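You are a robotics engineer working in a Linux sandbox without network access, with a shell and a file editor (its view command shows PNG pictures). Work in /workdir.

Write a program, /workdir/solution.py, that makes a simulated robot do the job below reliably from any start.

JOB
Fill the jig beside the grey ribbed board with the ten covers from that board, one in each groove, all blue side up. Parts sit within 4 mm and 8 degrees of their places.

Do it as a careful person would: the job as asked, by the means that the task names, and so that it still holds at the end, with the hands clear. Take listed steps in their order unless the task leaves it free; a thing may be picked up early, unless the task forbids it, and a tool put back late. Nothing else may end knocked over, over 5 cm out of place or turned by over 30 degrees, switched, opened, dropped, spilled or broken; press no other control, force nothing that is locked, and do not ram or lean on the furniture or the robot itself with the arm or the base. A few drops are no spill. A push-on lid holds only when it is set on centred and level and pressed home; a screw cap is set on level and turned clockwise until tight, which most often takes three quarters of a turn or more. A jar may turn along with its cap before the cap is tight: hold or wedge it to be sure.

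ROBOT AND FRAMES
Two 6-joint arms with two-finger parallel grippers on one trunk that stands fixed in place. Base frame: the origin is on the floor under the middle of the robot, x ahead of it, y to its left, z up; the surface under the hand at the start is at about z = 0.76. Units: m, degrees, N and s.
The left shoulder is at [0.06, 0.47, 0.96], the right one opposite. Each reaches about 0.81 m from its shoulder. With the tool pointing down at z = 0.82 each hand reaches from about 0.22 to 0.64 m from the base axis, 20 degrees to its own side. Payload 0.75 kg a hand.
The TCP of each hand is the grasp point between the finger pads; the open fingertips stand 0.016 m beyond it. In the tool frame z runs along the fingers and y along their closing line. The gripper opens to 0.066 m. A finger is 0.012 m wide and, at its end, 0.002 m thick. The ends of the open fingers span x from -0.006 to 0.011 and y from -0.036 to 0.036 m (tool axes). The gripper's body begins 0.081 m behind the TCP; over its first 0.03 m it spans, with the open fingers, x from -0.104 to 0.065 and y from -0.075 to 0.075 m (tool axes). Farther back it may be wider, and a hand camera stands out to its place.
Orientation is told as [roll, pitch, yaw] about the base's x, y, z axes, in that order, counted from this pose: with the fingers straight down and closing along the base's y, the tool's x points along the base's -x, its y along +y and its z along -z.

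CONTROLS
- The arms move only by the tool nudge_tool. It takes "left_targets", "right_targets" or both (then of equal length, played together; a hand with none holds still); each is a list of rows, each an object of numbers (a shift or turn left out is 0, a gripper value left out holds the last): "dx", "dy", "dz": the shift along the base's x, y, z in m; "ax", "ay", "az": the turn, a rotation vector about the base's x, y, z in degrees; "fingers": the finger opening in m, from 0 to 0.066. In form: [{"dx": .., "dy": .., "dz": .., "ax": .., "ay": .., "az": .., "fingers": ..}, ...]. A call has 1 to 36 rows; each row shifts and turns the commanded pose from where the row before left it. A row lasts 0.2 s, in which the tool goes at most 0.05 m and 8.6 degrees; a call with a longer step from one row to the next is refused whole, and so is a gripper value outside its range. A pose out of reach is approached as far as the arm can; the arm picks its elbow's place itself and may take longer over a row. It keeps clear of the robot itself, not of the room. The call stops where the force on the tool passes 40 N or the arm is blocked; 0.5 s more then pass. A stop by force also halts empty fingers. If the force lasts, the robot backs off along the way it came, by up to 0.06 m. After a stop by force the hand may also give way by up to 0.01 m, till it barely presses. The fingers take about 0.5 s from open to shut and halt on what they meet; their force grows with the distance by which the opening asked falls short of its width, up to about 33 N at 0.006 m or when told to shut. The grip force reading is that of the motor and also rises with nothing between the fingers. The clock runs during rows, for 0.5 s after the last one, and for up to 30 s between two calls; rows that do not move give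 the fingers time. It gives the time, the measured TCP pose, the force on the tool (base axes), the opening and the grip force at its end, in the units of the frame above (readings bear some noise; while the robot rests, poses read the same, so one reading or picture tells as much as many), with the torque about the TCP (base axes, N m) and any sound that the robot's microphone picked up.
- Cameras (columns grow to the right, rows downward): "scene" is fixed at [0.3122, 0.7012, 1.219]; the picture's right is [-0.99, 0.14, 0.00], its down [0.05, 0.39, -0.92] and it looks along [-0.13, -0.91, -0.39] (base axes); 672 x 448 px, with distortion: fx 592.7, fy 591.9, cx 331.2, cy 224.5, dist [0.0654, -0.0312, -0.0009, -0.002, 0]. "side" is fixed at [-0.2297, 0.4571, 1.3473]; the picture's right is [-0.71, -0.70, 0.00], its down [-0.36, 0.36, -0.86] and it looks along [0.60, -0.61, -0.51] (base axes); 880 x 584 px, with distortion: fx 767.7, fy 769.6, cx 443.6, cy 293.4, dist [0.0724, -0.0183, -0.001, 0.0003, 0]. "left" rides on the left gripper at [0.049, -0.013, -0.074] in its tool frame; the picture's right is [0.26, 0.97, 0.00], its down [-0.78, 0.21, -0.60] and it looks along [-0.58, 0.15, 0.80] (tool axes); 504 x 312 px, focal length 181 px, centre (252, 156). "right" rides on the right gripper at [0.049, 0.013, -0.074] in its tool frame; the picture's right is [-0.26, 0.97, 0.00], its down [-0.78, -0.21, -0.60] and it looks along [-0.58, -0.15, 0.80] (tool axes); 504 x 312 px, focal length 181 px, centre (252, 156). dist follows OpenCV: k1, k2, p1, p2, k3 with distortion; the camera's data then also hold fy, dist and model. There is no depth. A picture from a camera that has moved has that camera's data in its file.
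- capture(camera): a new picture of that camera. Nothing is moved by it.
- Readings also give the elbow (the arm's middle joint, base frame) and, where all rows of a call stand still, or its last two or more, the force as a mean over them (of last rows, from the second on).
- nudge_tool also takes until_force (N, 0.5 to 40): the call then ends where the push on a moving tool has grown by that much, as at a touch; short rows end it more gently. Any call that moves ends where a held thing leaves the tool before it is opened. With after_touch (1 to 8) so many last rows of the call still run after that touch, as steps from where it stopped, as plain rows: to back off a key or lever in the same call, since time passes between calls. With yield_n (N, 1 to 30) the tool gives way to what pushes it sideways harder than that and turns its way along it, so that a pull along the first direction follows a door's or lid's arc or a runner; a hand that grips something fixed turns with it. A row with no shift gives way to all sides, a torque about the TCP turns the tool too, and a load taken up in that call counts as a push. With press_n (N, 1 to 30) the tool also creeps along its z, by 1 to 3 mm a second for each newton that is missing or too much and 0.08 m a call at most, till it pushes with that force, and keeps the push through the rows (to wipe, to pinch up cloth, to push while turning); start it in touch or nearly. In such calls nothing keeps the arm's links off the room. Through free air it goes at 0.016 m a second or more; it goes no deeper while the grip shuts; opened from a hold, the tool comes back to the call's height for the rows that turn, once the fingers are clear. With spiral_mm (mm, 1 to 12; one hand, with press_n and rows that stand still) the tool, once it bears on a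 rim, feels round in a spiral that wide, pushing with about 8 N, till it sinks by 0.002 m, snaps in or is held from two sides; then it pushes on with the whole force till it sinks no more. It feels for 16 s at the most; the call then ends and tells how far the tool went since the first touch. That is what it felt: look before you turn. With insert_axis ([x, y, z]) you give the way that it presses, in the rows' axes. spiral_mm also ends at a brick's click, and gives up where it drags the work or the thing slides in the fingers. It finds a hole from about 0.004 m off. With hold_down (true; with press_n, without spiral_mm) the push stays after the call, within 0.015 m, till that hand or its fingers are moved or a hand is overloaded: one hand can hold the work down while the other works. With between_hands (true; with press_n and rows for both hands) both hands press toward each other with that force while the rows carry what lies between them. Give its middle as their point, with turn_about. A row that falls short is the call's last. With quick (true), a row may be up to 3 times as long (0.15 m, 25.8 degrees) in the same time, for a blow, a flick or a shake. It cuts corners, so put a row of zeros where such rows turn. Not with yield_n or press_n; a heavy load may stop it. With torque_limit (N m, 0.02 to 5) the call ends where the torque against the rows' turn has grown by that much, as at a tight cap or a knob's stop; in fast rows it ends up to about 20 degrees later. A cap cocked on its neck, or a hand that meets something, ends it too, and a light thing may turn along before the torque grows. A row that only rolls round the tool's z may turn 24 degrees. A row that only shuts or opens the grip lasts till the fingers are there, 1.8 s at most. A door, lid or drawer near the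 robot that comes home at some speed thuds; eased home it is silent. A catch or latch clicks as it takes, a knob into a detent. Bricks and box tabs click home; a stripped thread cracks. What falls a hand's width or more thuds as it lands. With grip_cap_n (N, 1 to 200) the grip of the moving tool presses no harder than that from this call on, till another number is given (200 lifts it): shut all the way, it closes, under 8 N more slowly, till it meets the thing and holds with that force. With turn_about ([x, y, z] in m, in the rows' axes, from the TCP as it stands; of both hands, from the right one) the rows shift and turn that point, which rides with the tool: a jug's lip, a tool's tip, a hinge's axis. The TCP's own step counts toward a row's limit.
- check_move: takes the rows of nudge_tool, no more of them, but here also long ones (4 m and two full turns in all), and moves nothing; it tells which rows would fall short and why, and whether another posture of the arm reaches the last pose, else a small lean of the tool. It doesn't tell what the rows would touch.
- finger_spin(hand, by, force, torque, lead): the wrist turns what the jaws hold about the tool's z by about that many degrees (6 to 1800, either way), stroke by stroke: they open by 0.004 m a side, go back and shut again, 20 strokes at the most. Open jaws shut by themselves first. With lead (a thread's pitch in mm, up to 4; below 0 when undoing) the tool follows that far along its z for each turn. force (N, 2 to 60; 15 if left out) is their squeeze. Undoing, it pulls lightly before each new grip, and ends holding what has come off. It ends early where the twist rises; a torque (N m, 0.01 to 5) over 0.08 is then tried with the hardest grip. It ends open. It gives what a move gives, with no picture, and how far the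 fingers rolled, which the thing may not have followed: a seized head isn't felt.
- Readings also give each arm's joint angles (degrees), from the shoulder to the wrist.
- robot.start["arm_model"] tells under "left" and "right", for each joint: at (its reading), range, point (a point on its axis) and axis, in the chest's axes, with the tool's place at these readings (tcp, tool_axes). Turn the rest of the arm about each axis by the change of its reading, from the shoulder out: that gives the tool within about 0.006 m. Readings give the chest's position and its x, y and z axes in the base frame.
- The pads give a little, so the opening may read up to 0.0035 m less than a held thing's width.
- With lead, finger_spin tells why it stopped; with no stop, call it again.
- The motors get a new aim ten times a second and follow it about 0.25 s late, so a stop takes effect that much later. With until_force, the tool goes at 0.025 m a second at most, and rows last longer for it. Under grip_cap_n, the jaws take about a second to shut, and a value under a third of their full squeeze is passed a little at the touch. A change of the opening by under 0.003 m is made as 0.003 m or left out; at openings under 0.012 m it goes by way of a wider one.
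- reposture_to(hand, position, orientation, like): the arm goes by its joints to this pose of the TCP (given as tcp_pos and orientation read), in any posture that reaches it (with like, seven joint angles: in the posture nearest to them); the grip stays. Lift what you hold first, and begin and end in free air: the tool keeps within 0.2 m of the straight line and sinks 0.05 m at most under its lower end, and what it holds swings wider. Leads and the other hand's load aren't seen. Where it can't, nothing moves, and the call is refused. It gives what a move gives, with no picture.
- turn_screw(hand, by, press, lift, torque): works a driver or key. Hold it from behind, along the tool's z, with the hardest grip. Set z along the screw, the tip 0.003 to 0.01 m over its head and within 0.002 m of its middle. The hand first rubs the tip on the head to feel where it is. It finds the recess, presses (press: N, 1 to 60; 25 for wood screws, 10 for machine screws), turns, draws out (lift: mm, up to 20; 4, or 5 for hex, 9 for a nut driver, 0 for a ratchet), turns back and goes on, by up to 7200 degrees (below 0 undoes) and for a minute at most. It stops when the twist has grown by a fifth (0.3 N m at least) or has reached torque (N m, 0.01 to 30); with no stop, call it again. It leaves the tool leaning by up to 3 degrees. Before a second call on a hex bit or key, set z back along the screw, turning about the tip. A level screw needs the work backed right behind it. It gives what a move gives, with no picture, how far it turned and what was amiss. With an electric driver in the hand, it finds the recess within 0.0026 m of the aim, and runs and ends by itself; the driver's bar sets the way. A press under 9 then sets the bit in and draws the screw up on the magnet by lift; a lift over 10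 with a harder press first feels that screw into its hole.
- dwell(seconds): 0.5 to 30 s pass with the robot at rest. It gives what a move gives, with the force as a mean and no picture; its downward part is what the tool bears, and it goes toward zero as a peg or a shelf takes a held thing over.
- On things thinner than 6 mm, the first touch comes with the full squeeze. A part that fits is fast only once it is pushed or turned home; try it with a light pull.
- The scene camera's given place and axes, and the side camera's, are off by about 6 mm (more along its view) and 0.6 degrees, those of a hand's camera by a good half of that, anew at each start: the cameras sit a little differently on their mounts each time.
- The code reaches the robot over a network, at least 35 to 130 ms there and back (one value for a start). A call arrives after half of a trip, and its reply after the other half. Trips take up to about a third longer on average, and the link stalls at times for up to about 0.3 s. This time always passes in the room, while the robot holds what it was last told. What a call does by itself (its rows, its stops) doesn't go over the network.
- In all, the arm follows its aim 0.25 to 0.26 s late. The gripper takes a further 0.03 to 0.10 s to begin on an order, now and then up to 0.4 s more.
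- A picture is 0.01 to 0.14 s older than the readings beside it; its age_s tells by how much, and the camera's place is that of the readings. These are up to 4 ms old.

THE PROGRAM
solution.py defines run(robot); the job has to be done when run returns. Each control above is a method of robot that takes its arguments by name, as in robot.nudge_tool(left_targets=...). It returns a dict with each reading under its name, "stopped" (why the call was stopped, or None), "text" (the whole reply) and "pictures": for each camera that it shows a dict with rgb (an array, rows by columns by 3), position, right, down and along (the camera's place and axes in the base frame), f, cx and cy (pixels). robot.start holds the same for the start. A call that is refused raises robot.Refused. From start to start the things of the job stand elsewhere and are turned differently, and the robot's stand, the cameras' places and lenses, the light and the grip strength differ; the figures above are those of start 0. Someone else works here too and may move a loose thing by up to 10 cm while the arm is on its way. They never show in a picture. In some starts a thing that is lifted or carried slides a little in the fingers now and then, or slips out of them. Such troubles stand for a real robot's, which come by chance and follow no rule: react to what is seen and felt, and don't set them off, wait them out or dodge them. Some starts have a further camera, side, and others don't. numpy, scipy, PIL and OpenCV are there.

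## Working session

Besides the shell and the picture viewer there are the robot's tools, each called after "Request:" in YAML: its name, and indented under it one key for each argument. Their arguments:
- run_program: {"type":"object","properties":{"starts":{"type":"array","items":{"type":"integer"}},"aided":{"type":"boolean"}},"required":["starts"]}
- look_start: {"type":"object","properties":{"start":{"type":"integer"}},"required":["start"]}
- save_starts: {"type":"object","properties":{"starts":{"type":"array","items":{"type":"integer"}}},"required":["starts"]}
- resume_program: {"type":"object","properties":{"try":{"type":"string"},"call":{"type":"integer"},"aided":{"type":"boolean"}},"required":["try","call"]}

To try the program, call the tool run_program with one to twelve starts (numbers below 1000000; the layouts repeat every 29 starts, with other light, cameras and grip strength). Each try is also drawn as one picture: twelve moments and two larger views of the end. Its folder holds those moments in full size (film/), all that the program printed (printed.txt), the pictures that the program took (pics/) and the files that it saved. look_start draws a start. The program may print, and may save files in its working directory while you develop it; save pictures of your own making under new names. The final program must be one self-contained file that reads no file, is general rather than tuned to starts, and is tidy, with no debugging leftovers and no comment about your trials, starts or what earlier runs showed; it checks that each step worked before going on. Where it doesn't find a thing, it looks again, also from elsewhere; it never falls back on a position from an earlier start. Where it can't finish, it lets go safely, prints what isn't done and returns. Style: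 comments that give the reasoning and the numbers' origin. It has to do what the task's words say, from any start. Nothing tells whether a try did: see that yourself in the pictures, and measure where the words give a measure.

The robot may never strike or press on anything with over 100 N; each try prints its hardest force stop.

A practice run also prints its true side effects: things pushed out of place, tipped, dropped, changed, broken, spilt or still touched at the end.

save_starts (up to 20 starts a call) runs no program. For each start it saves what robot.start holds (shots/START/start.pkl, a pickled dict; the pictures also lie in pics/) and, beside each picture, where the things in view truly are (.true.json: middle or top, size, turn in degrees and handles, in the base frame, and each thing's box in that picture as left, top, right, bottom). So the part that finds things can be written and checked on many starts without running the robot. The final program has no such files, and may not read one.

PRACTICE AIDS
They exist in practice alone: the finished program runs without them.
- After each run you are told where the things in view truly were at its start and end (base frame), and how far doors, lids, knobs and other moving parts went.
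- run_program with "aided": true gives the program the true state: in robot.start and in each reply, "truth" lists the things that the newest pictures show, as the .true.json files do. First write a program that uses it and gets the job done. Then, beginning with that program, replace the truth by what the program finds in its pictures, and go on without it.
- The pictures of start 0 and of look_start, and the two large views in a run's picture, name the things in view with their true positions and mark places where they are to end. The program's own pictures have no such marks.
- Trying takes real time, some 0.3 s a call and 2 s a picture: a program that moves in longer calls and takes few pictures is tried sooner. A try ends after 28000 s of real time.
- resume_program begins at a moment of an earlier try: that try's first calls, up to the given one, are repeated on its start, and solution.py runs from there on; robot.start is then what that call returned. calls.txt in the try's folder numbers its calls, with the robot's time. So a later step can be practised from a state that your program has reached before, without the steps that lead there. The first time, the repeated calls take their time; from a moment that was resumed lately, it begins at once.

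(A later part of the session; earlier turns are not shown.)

```bash
cd /workdir && cat src/30_vision*
```

```text
# ---------------------------------------------------------------------------
# Shapes. Sizes were measured on the parts; each frame lies on the part's top,
# with x along the covers, the grooves or the board's rows.
# ---------------------------------------------------------------------------

TABLE = 0.76
BOARD_TOP = TABLE + 11 * MM
JIG_TOP = TABLE + 16 * MM
BOARD_HALF = np.array([75, 100]) * MM
JIG_HALF = np.array([36, 84]) * MM
COVER_HALF = np.array([30.3, 6.55]) * MM  # without the small nub at one end
COVER_THICK = 5 * MM                      # widest at the rim, which is on the blue side
ROWS = np.array([-38, 38]) * MM           # midway between the board's two pairs of ribs
SLOTS = np.arange(-2, 3) * 39 * MM
GROOVES = (np.arange(10) - 4.5) * 14.8 * MM
SEAT = 2 * MM                             # a seated cover stands this far proud of the jig
ROLL_AXIS = 4.3 * MM


def edge(a, b, step):
    """Rows of point and direction along a straight edge, given in mm."""
    a, b = np.array(a, float), np.array(b, float)
    count = int(np.linalg.norm(b - a) / step) + 2
    return np.c_[np.linspace(a, b, count) * MM, np.tile(unit(b - a), (count, 1))]


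# kind: a key of EDGES; points: for each place on the outline, one point per level.
Shape = namedtuple("Shape", "kind points directions")


def outline(kind, half, levels=((0, 0),)):
    """A counter-clockwise outline from one half of it, at levels of (height, inset) in mm.

    With several levels it stands for the silhouette of a solid."""
    rows = np.vstack(half)
    rows = np.vstack([rows, rows * [-1, -1, 1, -1, -1, 1]])
    inward = np.cross([0, 0, 1], rows[:, 3:])
    points = [rows[:, :3] + (inset * inward + [0, 0, z]) * MM for z, inset in levels]
    return Shape(kind, np.stack(points, 1), rows[:, 3:])


def half_cover():
    length, radius = COVER_HALF / MM
    a = np.radians([-70, -55, -40, -28, 28, 40, 55, 70])   # the nub may hide the very end
    arc = np.c_[(length - radius + radius * np.cos(a)) * MM, radius * np.sin(a) * MM, 0 * a,
                -np.sin(a), np.cos(a), 0 * a]
    return [edge((radius - length, -radius, 0), (length - radius, -radius, 0), 2.5), arc]


HALF_JIG = [edge((36, -79, 0), (36, 79, 0), 2.5), edge((31, 84, 0), (24, 84, 0), 1.5),
            edge((17, 76, 0), (-17, 76, 0), 2), edge((-24, 84, 0), (-31, 84, 0), 1.5)]
JIG_FACE = outline("jig face", HALF_JIG)
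JIG_SOLID = outline("jig solid", HALF_JIG, [(0, 0), (-16, 0)])
# The board's thin base plate, leaving out where the four ribs end.
BOARD_PLATE = outline("board", [edge((75, -97, 0), (75, 97, 0), 3)]
                      + [edge((a, 100, 0), (b, 100, 0), 2.5)
                         for a, b in ((73, 64), (50, 26), (12, -12), (-26, -50), (-64, -73))],
                      [(-8, 0), (-11, 0)])
BLUE_FACE = outline("blue", half_cover(), [(0, 0.25)])
ORANGE_HULL = outline("orange", half_cover(), [(0, 0), (2.3, 0), (3.8, 1), (4.9, 3)])


# A piece of what is fitted: its pose on the whole, and how far (x, y, z, roll, pitch, yaw) it may be from there.
Part = namedtuple("Part", "shape place slack", defaults=(np.eye(4), np.zeros(6)))


def seated_part(groove):
    """A cover in its groove, in the jig's frame. It has 2 mm of play lengthwise, and it can roll
    about the centre of its belly's curve, which lies above its face."""
    return Part(outline("blue", half_cover(), [(-ROLL_AXIS / MM, 0.25)]), shift(0, GROOVES[groove], SEAT + ROLL_AXIS),
                np.array([2 * MM, 0.15 * MM, 0.1 * MM, 5 * DEG, 0.2 * DEG, 0.3 * DEG]))


def resting_part(place, blue):
    """A cover that lies level on the board's ribs."""
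    return Part(BLUE_FACE if blue else ORANGE_HULL, place,
                np.array([3 * MM, 3 * MM, 0.15 * MM, 1 * DEG, 0.3 * DEG, 4 * DEG]))


def finger_edges(width):
    """The sharp edges of both fingertips that a hand's own camera sees, in the tip frame."""
    rows = []
    for side in (1, -1):
        y = side * (width / MM / 2 + 0.1)
        near, far = np.array([5.2, y, 0]), np.array([-4.3, y, 0])
        back = near + [0, 1.9 * side, 0]
        outer, inner = np.array([0.21, 0.42 * side, -1]), np.array([-0.35, 0.09 * side, -1])
        for ends in ((back + 20 * outer, back + 2 * outer), (0.8 * near + 0.2 * far, 0.2 * near + 0.8 * far),
                     (far + 2 * inner, far + 20 * inner)):
            rows.append(edge(*ends[::side], 1.3))
    rows = np.vstack(rows)
    return Shape("finger", rows[:, None, :3], rows[:, 3:])


def finger_corners(width, side):
    """Corners of a wedge that holds the last 60 mm of one finger, in the tip frame."""
    y = width / MM / 2
    return np.array([[x, side * (y + out), -h] for h in (0, 60)
                     for x in (5.2 + 0.21 * h, -4.3 - 0.35 * h) for out in (0, 2 + 0.45 * h)]) * MM


# ---------------------------------------------------------------------------
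# Seeing
# ---------------------------------------------------------------------------

def greenness(c):
    return (c[..., 1] - c[..., 0]) / (c[..., 1] + 10)


def white_balance(rgb):
    """Gains that make the commonest light near-grey on the mat (board, glare, scale) grey.

    None is below 1, so that what is burnt out stays white."""
    rgb = cv2.blur(rgb.astype(np.float32), (3, 3))
    mat = (greenness(rgb) > 0.45) & (rgb[..., 1] > 0.8 * rgb[..., 2]) & (rgb[..., 1] > 70)
    if mat.sum() < 500:
        return np.ones(3)
    bench = cv2.fillConvexPoly(np.zeros(mat.shape, np.uint8), cv2.convexHull(cv2.findNonZero(mat.astype(np.uint8))), 1)
    logs = np.log(rgb[(bench > 0) & (rgb.min(-1) > 0.7 * np.median(rgb[mat][:, 1])) & (rgb.max(-1) < 245)])
    tints, tint = logs - logs.mean(1, keepdims=True), np.zeros(3)
    for radius in (0.35, 0.2, 0.1, 0.1):
        close = tints[np.abs(tints - tint).max(1) < radius]
        if len(close) > 100:
            tint = np.median(close, 0)
    return np.exp(tint.max() - tint)


# count: outline points that fit; share: of those in view; doubt: what is left of the spread;
# parts: the same for each part, with its pose counted from its place.
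Fit = namedtuple("Fit", "pose count share doubt parts")


class Picture:
    """A hand camera's picture, with the camera's pose and a class for each pixel."""

    def __init__(self, shot, tip, mount, gain, width, doubt=(0, 0)):
        rgb = np.minimum(shot["rgb"] * gain, 255).astype(np.float32)
        self.rgb, self.blurred = (cv2.GaussianBlur(rgb, (0, 0), sigma) for sigma in (0.6, 1.8))
        self.focal, self.centre = shot["f"], np.array([shot["cx"], shot["cy"]]) - 0.5
        self.tip, self.mount = tip, mount
        self.doubt = doubt   # in the height and the tilt of the hand
        self.raw = shot["rgb"]

        # Colour differences over brightness hardly change with the exposure. A blue face in
        # glare is as pale as the mat in glare, so both pass here and the outline decides later.
        red, green, blue = np.moveaxis(self.rgb, -1, 0)
        top = self.rgb.max(-1)
        cyan, blueness = (green - red) / (top + 10), (blue - green) / (top + 10)
        mat = (cyan > 0.3) & (blueness < -0.05)
        level = np.median(green[mat]) if mat.sum() > 500 else 130.0
        is_blue = (cyan > 0.055) & (((blueness > 0.05) & (cyan > 0.15) & (blue > 0.6 * level))
                                   | ((blueness > -0.075) & (blue > min(1.3 * level, 225))))
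        is_orange = (red - blue > 0.12 * top + 10) & (cyan < 0.02)
        # Broad dark patches are the robot's own parts; narrow ones are only shadows.
        dark = (top < 0.7 * level) & (np.ptp(self.rgb, axis=-1) < 0.22 * level)
        dark = cv2.morphologyEx(dark.astype(np.uint8), cv2.MORPH_OPEN, np.ones((7, 7), np.uint8))
        self.known = known = 1 - cv2.dilate(dark, np.ones((3, 3), np.uint8)).astype(np.float32)
        self.classes = np.dstack([known, known * (mat & ~is_blue), known * is_blue, known * is_orange])
        self.clear = np.ones_like(known)
        for side in (1, -1):
            self.hide(apply(tip, finger_corners(width, side)))

    def hide(self, corners):
        """Leave out what lies behind a convex body."""
        hull = cv2.convexHull(np.round(self.project(corners)).astype(np.int32))
        covered = cv2.dilate(cv2.fillConvexPoly(np.zeros(self.clear.shape, np.uint8), hull, 1), np.ones((3, 3), np.uint8))
        for image in (self.clear, self.known, self.classes):
            image[covered > 0] = 0

    @property
    def camera(self):
        return self.tip @ self.mount

    def project(self, points):
        X = apply(inv(self.camera), points)
        return X[..., :2] / np.maximum(X[..., 2:], MM) * self.focal + self.centre

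    @staticmethod
    def sample(image, pixels, how=cv2.INTER_LINEAR):
        pixels = pixels.astype(np.float32)
        return cv2.remap(image, pixels[..., 0], pixels[..., 1], how)

    def from_above(self, T, half, step):
        """The classes (known, mat, blue, orange) on a grid in T's plane, and the grid."""
        x, y = np.meshgrid(*[np.arange(-round(h / step), round(h / step) + 1) * step for h in half])
        grid = apply(T, np.dstack([x, y, 0 * x]))
        return np.moveaxis(self.sample(self.classes, self.project(grid)), -1, 0), grid

    def shares(self, T, half):
        """How much of a rectangle is seen, and how much of that is mat, blue and orange."""
        seen, *rest = self.from_above(T, half, min(half) / 4)[0].mean((1, 2))
        return (seen, *(share / max(seen, 1e-3) for share in rest))

    def spread(self, across, yaw, height=0.0, tilt=0.0):
        """How far a thing may seem to be from where it is expected, with the doubt in the hand's pose."""
        height, tilt = np.hypot(self.doubt, [height, tilt])
        return np.array([across, across, height, tilt, tilt, yaw])

    def along_ray(self, T, z):
        """T, slid along the line of sight to height z."""
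        ray = T[:3, 3] - self.camera[:3, 3]
        return shift(*(ray * (z - T[2, 3]) / ray[2])) @ T

    def edges(self, T, shape, reach):
        """Search across an outline at pose T, so many pixels each way, for the picture's edges.

        Gives its points for which one is found, their normals, the edges' pixels, and how many are in view."""
        weights, accept, over_dark = EDGES[shape.kind]
        mask = np.ones_like(self.clear) if shape.kind == "finger" else self.clear if over_dark else self.known
        index = np.arange(len(shape.points))
        pixels = self.project(apply(T, shape.points))
        along = unit(self.project(apply(T, shape.points[:, 0] + 1e-4 * shape.directions)) - pixels[:, 0])
        normals = np.c_[-along[:, 1], along[:, 0]]
        outermost = np.einsum("nkd,nd->nk", pixels, normals).argmax(1)
        points, pixels = shape.points[index, outermost], pixels[index, outermost]

        # A wide search goes by broad edges, so as not to be caught by highlights.
        image, step = (self.blurred, 1.0) if reach > 8 else (self.rgb, 0.5)
        steps = np.arange(-reach / step - 4, reach / step + 4.1) * step
        across = pixels[:, None] + normals[:, None] * steps[:, None]
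        colours, free = self.sample(image, across, cv2.INTER_CUBIC), self.sample(mask, across) > 0.99
        drop = (colours[:, 3:-5] - colours[:, 5:-3]) @ weights
        free = free[:, :-8] & free[:, 8:]
        allowed = free & accept(colours[:, 1:-7], colours[:, 7:-1])
        steps = steps[4:-4]
        best = np.argmax(drop * allowed * (1 - 0.4 * (steps / reach) ** 2), 1)
        peak = best.clip(1, len(steps) - 2)
        before, at, after = (drop[index, peak + k] for k in (-1, 0, 1))
        offset = steps[peak] + step * (0.5 * (before - after) / np.minimum(before - 2 * at + after, -1e-6)).clip(-1, 1)
        found = (best == peak) & allowed[index, peak] & (at > 7)
        in_view = free[:, len(steps) // 2] | found
        self.us = getattr(self, "us", []) + [pixels]  # DEV
        return points[found], normals[found], (pixels + normals * offset[:, None])[found], in_view

    def fit(self, expected, parts, spread, reaches, start=None, pivot=(0, 0, 0)):
        """Move a pose, and the parts within their slack, until their outlines lie on the picture's edges.

        spread: how far (x, y, z, roll, pitch, yaw about the pivot) the pose may be from expected.
        reaches: how many pixels to search across the outlines, round by round."""
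        # The unknowns, six to a row: the whole's offset, each part's, and for each kind of edge
        # the part of a pixel by which blur and overexposure move it outward.
        prior = np.array([spread, *(part.slack for part in parts), np.full(len(EDGES), 0.25)])
        unknowns = np.zeros_like(prior)
        home, from_pivot = expected @ shift(*pivot), inv(shift(*pivot))
        if start is not None:
            unknowns[0] = gap(np.eye(4), inv(home) @ start @ shift(*pivot))

        def poses():
            whole, *offsets = (pose(row[:3], row[3:]) for row in unknowns[:-1])
            return home @ whole, [home @ whole @ from_pivot @ part.place @ T for part, T in zip(parts, offsets)]

        camera = self.camera
        for reach in reaches:
            self.us = []  # DEV
            found = [self.edges(T, part.shape, reach) for part, T in zip(parts, poses()[1])]
            points, normals, targets, in_view = zip(*found)
            owner = np.repeat(np.arange(len(parts)), [len(own) for own in points])
            kind = np.array([list(EDGES).index(part.shape.kind) for part in parts])[owner]
            normals, targets, rows = np.vstack(normals), np.vstack(targets), np.arange(len(owner))
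            for _ in range(3):
                whole, placed = poses()
                world = np.vstack([apply(T, own) for T, own in zip(placed, points)])
                X = apply(inv(camera), world)
                depth = np.maximum(X[:, 2:], MM)
                miss = np.sum((X[:, :2] / depth * self.focal + self.centre - targets) * normals, 1) + unknowns[-1, kind]
                slope = np.c_[normals, -np.sum(normals * X[:, :2] / depth, 1)] * self.focal / depth @ camera[:3, :3].T
                J = np.zeros((len(rows), *prior.shape))
                for row, T in ((0, np.broadcast_to(whole, (len(rows), 4, 4))), (1 + owner, np.array(placed)[owner])):
                    lever = np.stack([slope, np.cross(world - T[:, :3, 3], slope)], 1)
                    J[rows, row] = (lever @ T[:, :3, :3]).reshape(-1, 6)
                J[rows, -1, kind] = 1
                J = (J * prior).reshape(len(rows), prior.size)
                weight = 0.25 / (max(0.12 * reach, 0.3) ** 2 + miss ** 2)   # Cauchy; neighbours err alike, hence 0.25
                covariance = inv(J.T @ (J * weight[:, None]) + np.eye(prior.size))
                step = covariance @ (J.T @ (weight * miss) + (unknowns / np.maximum(prior, 1e-9)).ravel())
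                unknowns -= step.reshape(prior.shape) * prior
        doubts = np.sqrt(np.diag(covariance)).reshape(prior.shape) * prior
        counts = np.bincount(owner[np.abs(miss) < 0.7], minlength=len(parts))
        seen = np.array([own.sum() for own in in_view])
        self.debug = dict(u=np.vstack(self.us), tgt=targets, r=miss, grow=unknowns[-1])  # DEV
        each = [Fit(pose(row[:3], row[3:]), count, count / max(total, 1), doubt, ())
                for row, count, total, doubt in zip(unknowns[1:], counts, seen, doubts[1:])]
        return Fit(poses()[0] @ from_pivot, counts.sum(), counts.sum() / max(seen.sum(), 1), doubts[0], each)


# For each kind of edge: the mix of red, green and blue that drops across it, a test of the
# colours just inside and outside, and whether it still counts against a dark background.
EDGES = {
    "finger": ([-0.3, -0.6, -0.1], lambda a, b: a.mean(-1) < 120, True),
    "board": ([1, 0, 0], lambda a, b: (greenness(a) < 0.25) & (greenness(b) > 0.3) & (a[..., 0] < 1.3 * a[..., 2]), False),
    "jig solid": ([1, -1, 0], lambda a, b: (greenness(a) < 0.1) & (greenness(b) > -0.05) & (b[..., 2] < b[..., 1] + 10), False),
    "jig face": ([1, 0, 0], lambda a, b: a[..., 0] > a[..., 2], False),
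    "blue": ([-0.5, 0, 1], lambda a, b: (a[..., 2] > a[..., 0]) & (a[..., 2] > 0.88 * a[..., 1]), True),
    "orange": ([0.7, 0, -0.7], lambda a, b: a[..., 0] > 1.15 * a[..., 2], True),
}


def calibrate_mount(shot, mount, gain, width):
    """The camera's pose in the tip frame, from the fingertips in its own picture.

    The mounts are off by up to 10 mm but turned by only about 0.3 degrees."""
    picture = Picture(shot, np.eye(4), mount, gain, width)
    spread = [4 * MM, 4 * MM, 5 * MM] + [0.25 * DEG] * 3
    fits = [picture.fit(np.eye(4), [Part(finger_edges(width))], spread, (8, 5, 3, 2, 2), shift(x * MM, y * MM))
            for x in (-4, 0, 4) for y in (-3, 0, 3)]
    return inv(max(fits, key=lambda fit: fit.count).pose) @ mount


def matches(inside, around, grid, half, border, angles, least, count):
    """Level poses, best first, where a rectangle and the border round it gather most evidence."""
    step = np.linalg.norm(grid[0, 1] - grid[0, 0])
    radius = int(np.linalg.norm(half + border) / step) + 1
    x, y = np.meshgrid(*[np.arange(-radius, radius + 1) * step] * 2)
    scores = []
    for angle in angles:
        u, v = x * np.cos(angle) + y * np.sin(angle), y * np.cos(angle) - x * np.sin(angle)
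        beyond = np.maximum(np.abs(u) - half[0], np.abs(v) - half[1])
        body = np.clip(0.5 - beyond / step, 0, 1)
        ring = np.clip(0.5 - (beyond - border) / step, 0, 1) - body
        scores.append(sum(cv2.filter2D(evidence, -1, kernel / kernel.sum(), borderType=cv2.BORDER_CONSTANT)
                          for evidence, kernel in ((inside, body), (around, ring))))
    scores, found = np.array(scores), []
    while len(found) < count and scores.max() > least:
        turn, *at = np.unravel_index(scores.argmax(), scores.shape)
        T = pose(grid[tuple(at)], (0, 0, angles[turn]))
        found.append(T)
        near = (np.abs(apply(inv(T), grid)[..., :2]) < 1.5 * half).all(-1)
        alike = np.abs(np.sin(angles - angles[turn])) < 0.7
        scores[alike[:, None, None] & near] = -np.inf
    return found


def like_pose(T, reference):
    """T or T turned by half a turn, whichever points more like the reference; all parts allow both."""
    return T if T[:3, 0] @ reference[:3, 0] >= 0 else T @ spin(z=np.pi)


def fit_top(picture, T, rough, parts):
    """The fit of a board or a jig that lies within about 15 mm of a level pose: first by its rough parts."""
    spread, pivot = picture.spread(20 * MM, 6 * DEG), apply(inv(T), picture.tip[:3, 3])
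    reach = min(15 * MM * picture.focal / (picture.camera[2, 3] - T[2, 3]), 24)
    near = picture.fit(T, rough, spread, np.ceil(reach * np.array([1, 0.6, 0.3, 0.15])), pivot=pivot)
    return picture.fit(T, parts, spread, (4, 3, 2, 2), near.pose, pivot)


def find_boards(picture, around, radius, swing, covers):
    """Fits of boards within a radius of a pose and turned from it by at most swing degrees.

    From close by little of the outline is in view; the covers on the board then give the scale."""
    (known, mat, _, orange), grid = picture.from_above(shift(*around[:2, 3], TABLE + 4 * MM),
                                                       np.full(2, radius + 0.13), 3 * MM)
    starts = matches(known - 4 * mat - orange, mat - 0.4 * (known - mat - orange), grid, BOARD_HALF, 15 * MM,
                     heading(around) + np.arange(-swing, swing, 3) * DEG, 0.15, 3)
    parts, found = [Part(BOARD_PLATE), *covers], []
    for T in starts + [around]:
        fit = fit_top(picture, flat(T, BOARD_TOP), [Part(part.shape, part.place) for part in parts], parts)
        _, mat, _, orange = picture.shares(fit.pose @ shift(z=-8 * MM), BOARD_HALF - 5 * MM)
        if fit.count >= 50 and fit.share > 0.6 and mat < 0.08 and orange < 0.3:
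            found.append(fit)
    return found


def find_jigs(picture, around, radius, swing, covers):
    """The same for jigs. Their ends may be hidden and their grooves are all alike, hence the extra starts."""
    (known, mat, blue, orange), grid = picture.from_above(shift(*around[:2, 3], JIG_TOP - 4 * MM),
                                                          np.full(2, radius + 0.11), 2.5 * MM)
    grey = known - mat - blue - orange
    starts = matches(orange + 0.7 * blue - 3 * mat - 0.6 * grey, 0.7 * mat - orange, grid, JIG_HALF, 12 * MM,
                     heading(around) + np.arange(-swing, swing, 3) * DEG, 0.25, 4)
    found = []
    for T in starts + [T @ shift(y=y * MM) for T in starts[:1] + [around] for y in (-10, 10)] + [around]:
        fit = fit_top(picture, flat(T, JIG_TOP), [Part(JIG_SOLID)], [Part(JIG_FACE), *covers])
        _, mat, blue, orange = picture.shares(fit.pose, JIG_HALF - [2 * MM, 9 * MM])
        if fit.count >= 40 and fit.share > 0.68 and mat < 0.08 and blue + orange > 0.5:
            found.append(fit)
    return found


def fit_roll(picture, jig, groove):
    """How far the cover in a groove is rolled, and the doubt in that; None if its outline isn't there."""
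    part = seated_part(groove)
    home, spread = jig @ part.place, [2 * MM, 0.25 * MM, 0.3 * MM, 15 * DEG, 1 * DEG, 1 * DEG]
    fits = [picture.fit(home, [Part(part.shape)], spread, (3, 2, 2), home @ spin(x=roll * DEG)) for roll in (0, -22, 22)]
    fit = max(fits, key=lambda fit: fit.count + 3 * (fit is fits[0]))
    off = gap(np.eye(4), inv(home) @ fit.pose)
    note("    roll", groove, off / np.repeat([MM, DEG], 3), round(fit.doubt[3] / DEG, 1), fit.count, round(fit.share, 2))  # DEV
    inside = (np.abs(off[[0, 1, 5]]) < [3.5 * MM, 1 * MM, 2 * DEG]).all()
    return (off[3], fit.doubt[3]) if inside and fit.count >= 16 and fit.share > 0.6 else None


def fit_cover(picture, expected, blue, spread, start=None, pivot=(0, 0, 0)):
    return picture.fit(expected, [Part(BLUE_FACE if blue else ORANGE_HULL)], spread, (6, 4, 2, 2), start, pivot)


def spot_covers(picture, plane, half, blue, swing=90):
    """Rough poses of covers of one colour in a rectangle of a plane."""
    (known, _, is_blue, is_orange), grid = picture.from_above(plane, half + COVER_HALF[0], 1.5 * MM)
    colour = is_blue if blue else is_orange
    found = matches(colour - 0.3 * (known - colour), -colour, apply(inv(plane), grid),
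                    COVER_HALF - MM, 5 * MM, np.arange(-swing, swing, 6) * DEG, 0.25, 16)
    return [plane @ T for T in found]


def redder(picture, jig, grid):
    """How much redder than the jig the orange is at each point of a grid, and whether the point is seen.

    The jig is orange too, but at the same green a cover's red is 1.5 times the jig's, which counts as about 1
    here. The cameras flatten bright tones about like tanh, and that is undone first."""
    red, green, _ = np.moveaxis(cv2.GaussianBlur(picture.raw.astype(np.float32), (0, 0), 0.8), -1, 0)
    white = max(np.percentile(red, 99.9), 225) + 3
    red = 4 * np.log(np.arctanh((red / white).clip(0.01, 0.995) ** 2.2))
    layers = np.dstack([red, green / 255, cv2.erode(picture.classes[..., 3], np.ones((3, 3))), picture.known])
    own = picture.sample(layers, picture.project(picture.from_above(jig, JIG_HALF, MM)[1]))
    own = own[own[..., 2] > 0.99]
    curve, weight = np.zeros(3), np.ones(len(own))
    for _ in range(6 if len(own) > 100 else 0):   # a median curve, which a cover among the points doesn't bend
        curve = np.polyfit(own[:, 1], own[:, 0], 2, w=weight)
        weight = (np.abs(own[:, 0] - np.polyval(curve, own[:, 1])) + 0.1) ** -0.5
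    red, green, _, known = np.moveaxis(picture.sample(layers, picture.project(grid)), -1, 0)
    orange = picture.sample(picture.classes[..., 3], picture.project(grid))
    return orange * (red - np.polyval(curve, green)).clip(-1, 1.5) - 0.5 * (known - orange), known


def spot_on_jig(views, place, half, swing, least):
    """Poses, best first and in the jig's frame, of orange-up covers on it within a rectangle round a place.
    views: pictures, each with the jig's pose in it."""
    step = 0.7 * MM if swing < 45 else 1.5 * MM
    x, y = np.meshgrid(*[np.arange(-h, h, step) for h in half + COVER_HALF[0]])
    grid, plane = np.dstack([x, y, 0 * x]), place @ shift(z=1.5 * MM)
    evidence, seen = np.sum([redder(picture, jig, apply(jig @ plane, grid)) for picture, jig in views], 0)
    evidence = (evidence / np.maximum(seen, 1)).astype(np.float32)
    angles = np.linspace(-swing, swing, 37 if swing > 45 else 21) * DEG
    return [place @ T for T in matches(evidence, -evidence.clip(0), grid, COVER_HALF - 0.5 * MM, 4 * MM, angles, least, 3)]
```

```bash
cd /workdir && cat src/40_arm*
```

```text
# ---------------------------------------------------------------------------
# Moving. Poses are those of the tip frame: tool axes, midway between the
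# ends of the fingers.
# ---------------------------------------------------------------------------

TIP = shift(3 * MM, 0, 16 * MM)
FINGERS_DOWN = np.diag([-1.0, 1.0, -1.0, 1.0])
JOINTS = [0, 1, 3, 4, 5, 6]   # the third of the seven that are read never moves
WRIST = 0.216                 # from the wrist's centre to the fingertips
EASY_REACH = 0.55             # shoulder to wrist; beyond it the hand comes to rest less exactly
PLAN_REACH = 0.588
FULL_REACH = 0.598            # the elbow is straight at 0.606
TRAVEL_HEIGHT = 0.80          # the tallest thing near the work, a hand roller, ends at 0.785
OPEN = 0.066

# Friction lets each joint rest anywhere in a band round its command. The bands' middles and
# half widths were measured; the shoulder's is worth 20 mm at the fingertips. So every exact
# move ends with a run-up, which brings each joint to a known edge of its band.
BAND_MIDDLE = np.array([0.0, 1.3, 0.22, 0.0, -0.05, 0.0]) * DEG
BAND_HALF = np.array([0.15, 1.05, 0.25, 0.1, 0.1, 0.15]) * DEG
RUN_UP = np.array([1.0, -4.0, -2.2, 1.2, 1.2, 1.2]) * DEG   # from about 25 mm above
EASE = 0.7                    # of half a band; more would set the joint moving back


class Setback(Exception):
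    """A step didn't work out; the scene has to be looked at anew."""


class Arm:
    """One arm, its gripper and its camera."""

    def __init__(self, robot, side):
        self.robot, self.side = robot, side
        model = robot.start["arm_model"][side]
        chest = frame(np.array(robot.start["chest axes"]).T, robot.start["chest position"])
        self.zero = np.radians(model["at"])[JOINTS]
        self.limits = np.radians(model["range"])[JOINTS]
        self.points = apply(chest, np.array(model["point"])[JOINTS])
        self.axes = unit(np.array(model["axis"])[JOINTS] @ chest[:3, :3].T)
        self.home = chest @ frame(np.array(model["tool_axes"]).T, model["tcp"]) @ TIP
        self.shoulder = self.points[1]
        self.outward = np.sign(self.shoulder[1])

        # The hand truly is tilted by some degrees about its tips and some millimetres higher or
        # lower than it reads. Both are learned from the level tops of the board and the jig.
        self.tilt, self.lift = np.eye(4), 0.0
        self.doubt, self.levelled_at = np.array([6 * MM, 3 * DEG]), np.eye(4)
        self.middle = {"down": BAND_MIDDLE.copy(), "level": BAND_MIDDLE.copy()}
        self.held = None   # the Cover in the fingers, in the tip frame
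        self.read(robot.start)
        self.aim = self.q.copy()

        shot = robot.start["pictures"][side]
        camera = frame(np.array([shot["right"], shot["down"], shot["along"]]).T, shot["position"])
        self.gain = white_balance(shot["rgb"])
        self.mount = calibrate_mount(shot, inv(self.tip) @ camera, self.gain, self.width)

    # Kinematics

    def forward(self, q):
        """The tip's pose as it reads at joint angles q, and its Jacobian."""
        T, points, axes = np.eye(4), [], []
        for point, axis, angle in zip(self.points, self.axes, q - self.zero):
            points.append(apply(T, point))
            axes.append(T[:3, :3] @ axis)
            step = pose(turn=axis * angle)
            step[:3, 3] = point - step[:3, :3] @ point
            T = T @ step
        T = T @ self.home
        return T, np.vstack([np.cross(axes, T[:3, 3] - np.array(points)).T, np.transpose(axes)])

    def true_pose(self, q):
        T = self.forward(q)[0]
        return frame(self.tilt[:3, :3] @ T[:3, :3], T[:3, 3] + [0, 0, self.lift])

    @property
    def tip(self):
        return self.true_pose(self.q)

    def as_read(self, T):
        return frame(self.tilt[:3, :3].T @ T[:3, :3], T[:3, 3] - [0, 0, self.lift])

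    def solve(self, target, q):
        """The joint angles near q for a true pose, or None."""
        target = self.as_read(target)
        for _ in range(60):
            T, J = self.forward(q)
            miss = gap(T, target)
            if np.abs(miss).max() < 1e-6:
                return q
            step = np.linalg.solve(J.T @ J + 1e-6 * np.eye(6), J.T @ miss)
            q = q + step * min(1, 0.4 / np.abs(step).max())
        return None

    def wrist(self, tips):
        """From the shoulder to the wrist, for one pose or a stack of them."""
        return tips[..., :3, 3] - WRIST * tips[..., :3, 2] @ self.tilt[:3, :3] - self.shoulder

    def effort(self, tips, reach=PLAN_REACH):
        """How awkward poses with the fingers down are, counted like degrees of lean; inf if out of reach."""
        wrist = self.wrist(tips)
        stretch = np.linalg.norm(wrist, axis=-1)
        # The last joint can't point the tool's -x back at the shoulder.
        turnable = np.sum(unit(wrist[..., :2]) * unit(tips[..., :2, 0]), -1) < np.cos(22 * DEG)
        # The gripper's body stands out toward -x, and tall things stand at the back of the bench.
        overhang = tips[..., 0, :] @ [-0.107, 0, -0.11, 1] - 0.55
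        effort = (0.02 * (stretch - 0.3) + 0.4 * (stretch - EASY_REACH).clip(0) + 0.3 * overhang.clip(0)) / MM
        return np.where(turnable & (stretch < reach), effort, np.inf)

    def posture(self, target):
        """Joint angles for a pose with the fingers down, or level and toward the other arm; or None."""
        wrist = self.wrist(target)
        if np.linalg.norm(wrist) > FULL_REACH:
            return None
        waist = -self.outward * np.arctan2(wrist[1], wrist[0])
        if target[2, 2] < -0.5:
            guess = [waist, 0.5, 1.4, 0, 1.2, waist + self.outward * heading(target @ FINGERS_DOWN)]
        else:
            guess = [waist, 0.5, 2.3, 2.2, 1.4, -1.3 if target[0, 0] < 0 else 1.85]
        q = self.solve(target, np.array(guess))
        if q is None:
            return None
        q = (q + np.pi) % (2 * np.pi) - np.pi
        inside = (q > self.limits[:, 0] + 5 * DEG) & (q < self.limits[:, 1] - 5 * DEG)
        return q if inside.all() else None

    # Readings and pictures

    def read(self, reply):
        """Joint angles and pose are both rounded; together they give the joints more finely."""
        def reading(name):
            return reply[f"{self.side}_{name}"]

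        turn = Rotation.from_euler("xyz", reading("orientation"), degrees=True).as_matrix()
        tip = frame(turn @ FINGERS_DOWN[:3, :3], reading("tcp_pos")) @ TIP
        q = np.radians(reading("joint angles"))[JOINTS]
        T, J = self.forward(q)
        weight = 1 / np.repeat([1e-4, 8e-4], 3)
        A = np.vstack([J * weight[:, None], np.eye(6) / 5e-4])
        self.q = q + np.linalg.lstsq(A, np.r_[gap(T, tip) * weight, np.zeros(6)], rcond=None)[0]
        self.width = reading("width")

    def look(self):
        shot = self.robot.capture(camera=self.side)["pictures"][self.side]
        # The errors drift with the posture, so doubt comes back as the hand moves on.
        moved = min(np.linalg.norm(gap(self.levelled_at, self.tip) / np.repeat([0.15, 60 * DEG], 3)), 1)
        doubt = np.hypot(self.doubt, moved * np.array([2.5 * MM, 2 * DEG]))
        picture = Picture(shot, self.tip, self.mount, self.gain, self.width, doubt)
        trace(picture)  # DEV
        return picture

    def level(self, picture, fit, height):
        """Correct the hand's pose so that a fitted top is level and at its known height."""
        turn = spin(*np.cross(fit.pose[:3, 2], [0, 0, 1]))
        pivot = shift(*picture.tip[:3, 3])
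        change = pivot @ turn @ inv(pivot)
        rise = height - (change @ fit.pose)[2, 3]
        self.tilt, self.lift = turn @ self.tilt, self.lift + rise
        self.doubt = picture.doubt = np.array([fit.doubt[2], fit.doubt[3:5].max()])
        self.levelled_at = picture.tip = self.tip
        note("   level", fit.count, round(fit.share, 2), "turn", gap(np.eye(4), turn)[3:5] / DEG, "rise", round(rise / MM, 1), "tilt", gap(np.eye(4), self.tilt)[3:5] / DEG, "lift", round(self.lift / MM, 1), "doubt", picture.doubt / [MM, DEG])  # DEV
        return shift(z=rise) @ change @ fit.pose

    # Motion

    def take_over(self):
        """Rows count from the commanded pose, which can't be read; so set it, such that the arm stays put."""
        self.aim = self.q - self.bands(self.q)
        tcp = self.forward(self.aim)[0] @ inv(TIP)
        angles = Rotation.from_matrix((tcp @ FINGERS_DOWN)[:3, :3]).as_euler("xyz", degrees=True)
        try:
            self.read(self.robot.reposture_to(hand=self.side, position=tcp[:3, 3].tolist(), orientation=angles.tolist(),
                                              like=np.insert(np.degrees(self.aim), 2, 0).tolist()))
        except self.robot.Refused as refusal:
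            print(f"The {self.side} arm's command is taken to be where it stands: {refusal}")

    def rows_to(self, aim):
        """Rows of at most 30 mm and 7 degrees that command the joints evenly to these angles."""
        for count in itertools.count(1 + int(np.abs(aim - self.aim).max() / (7 * DEG))):
            poses = [self.forward(q)[0] @ inv(TIP) for q in np.linspace(self.aim, aim, count + 1)]
            steps = np.array([gap(a, b) for a, b in zip(poses, poses[1:])]) / np.repeat([1, DEG], 3)
            if (np.linalg.norm(steps.reshape(-1, 2, 3), axis=-1) < [30 * MM, 7]).all():
                self.aim = aim.copy()
                return [dict(zip(("dx", "dy", "dz", "ax", "ay", "az"), step)) for step in steps.tolist()]

    def play(self, aims, width=None):
        """Command the joints through these angles. Whatever cuts that short is a setback."""
        rows = [row for aim in aims for row in self.rows_to(aim)]
        if width is not None:
            rows[0]["fingers"] = width
        for first in range(0, len(rows), 36):
            try:
                reply = self.robot.nudge_tool(**{f"{self.side}_targets": rows[first:first + 36]})
            except self.robot.Refused as refusal:
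                raise Setback(f"a move of the {self.side} arm was refused: {refusal}") from None
            self.read(reply)
            if self.held and not self.grips_cover():
                self.held = None
                raise Setback(f"the {self.side} hand has lost its cover")
            if reply["stopped"] or "out of reach" in reply["text"]:
                raise Setback(f"the {self.side} arm fell short: {reply['stopped'] or 'out of reach'}")

    def grips_cover(self):
        """A cover is 13 mm wide and 61 to 63 mm long, and the pads give by up to 3.5 mm."""
        return 8.5 * MM < self.width < 15 * MM or 54 * MM < self.width < 64 * MM

    def set_fingers(self, width):
        self.play([self.aim] * 3, width)

    def bands(self, q):
        return self.middle["down" if self.forward(q)[0][2, 2] < -0.5 else "level"]

    def line(self, start, goal):
        """Joint angles from start to goal that keep the fingertips on a straight line."""
        ends = self.true_pose(start)[:3, 3], self.true_pose(goal)[:3, 3]
        count = 1 + int(max(np.linalg.norm(ends[1] - ends[0]) / (55 * MM), np.abs(goal - start).max() / (12 * DEG)))
        path = []
        for s in np.linspace(0, 1, count + 1)[1:]:
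            q = start + (goal - start) * s
            on_line = self.solve(frame(self.true_pose(q)[:3, :3], ends[0] + (ends[1] - ends[0]) * s), q)
            path.append(q if on_line is None or np.abs(on_line - q).max() > 40 * DEG else on_line)
        return path

    def shifted(self, q, vector):
        """Joint angles with the hand shifted from where it is at q; q itself if that is out of reach."""
        moved = self.solve(shift(*vector) @ self.true_pose(q), q)
        return q if moved is None else moved

    def leading(self, path):
        """Commands for a path of joint angles: each joint is led by half its band, the way it moves."""
        leads = [np.tanh((b - a) / (0.1 * DEG)) * BAND_HALF for a, b in zip(path, path[1:])]
        return [q - self.bands(q) + lead for q, lead in zip(path, leads[:1] + leads)]

    def withdraw(self, vector):
        """Straight away from the work."""
        commands = self.leading([self.q] + [self.shifted(self.q, s * np.array(vector)) for s in (0.3, 1)])
        self.play(commands + commands[-1:])

    def travel(self, target):
        """The joint angles that carry the hand over the bench to above a pose, and the posture there."""
        goal = self.posture(target)
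        if goal is None:
            raise Setback(f"a pose is out of the {self.side} arm's reach")
        start, end = (self.shifted(q, [0, 0, max(TRAVEL_HEIGHT - self.true_pose(q)[2, 3], 0) + 15 * MM])
                      for q in (self.q, goal))
        return [start] + self.line(start, end), goal

    def pass_through(self, target, width=None):
        self.play(self.leading([self.q] + self.travel(target)[0]), width)

    def go(self, target, width=None):
        """To a pose, within some millimetres."""
        path, goal = self.travel(target)
        self.run_up(goal, width, before=path)

    def run_up(self, q, width=None, before=(), back=None, learn=0.7):
        """Bring every joint to q from a known side: from above, or straight from back metres behind.
        Then ease the commands toward the bands' middles, since a joint at the edge of its band creeps on."""
        start = RUN_UP if back is None else self.shifted(q, -back * self.true_pose(q)[:3, 2]) - q
        middle = self.bands(q)
        aim = q - middle - np.sign(start) * BAND_HALF
        steps = [aim + start * s for s in (1, 0.75, 0.55, 0.4, 0.27, 0.16, 0.07, 0, 0)]
        self.play([*self.leading([self.q, *before, q + start]), *steps, aim + np.sign(start) * EASE * BAND_HALF], width)
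        note("     band", self.side, (self.q - q) / DEG * 10, middle / DEG * 10)  # DEV
        middle += learn * (self.q - q).clip(-DEG, DEG)
        middle[:] = middle.clip(BAND_MIDDLE - 1.5 * DEG, BAND_MIDDLE + 1.5 * DEG)

    def reach(self, target):
        """The joint angles for a pose close by."""
        goal = self.solve(target, self.q)
        if goal is None:
            raise Setback(f"a pose is out of the {self.side} arm's reach")
        return goal

    def settle(self, target, tolerance, width=None, back=None):
        """To a pose close by; tells whether it got within a tolerance along the tool's axes. The joints
        stick and slip by about 0.7 mm each time, so the run-up is repeated till the readings are right."""
        goal, middle, short = self.reach(target), self.bands(self.q).copy(), []
        for attempt in range(12):
            self.run_up(goal, width, back=back, learn=0.4)
            miss = apply(inv(target), self.tip[:3, 3])
            note("   settle", attempt, miss / MM)  # DEV
            if (np.abs(miss) < np.array(tolerance) * (1 + attempt / 10)).all():
                return True
            short.append(-miss[2])
            if attempt >= 2 and min(short[-3:]) > 1.2 * MM and short[-1] > 0.75 * short[-3]:
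                break   # something is in the way
        self.bands(self.q)[:] = middle
        return False

    def press(self, target, width):
        """Come down on something by aiming beyond it; 4 mm too far give 5 to 25 N."""
        self.run_up(self.reach(target), width, learn=0)
```

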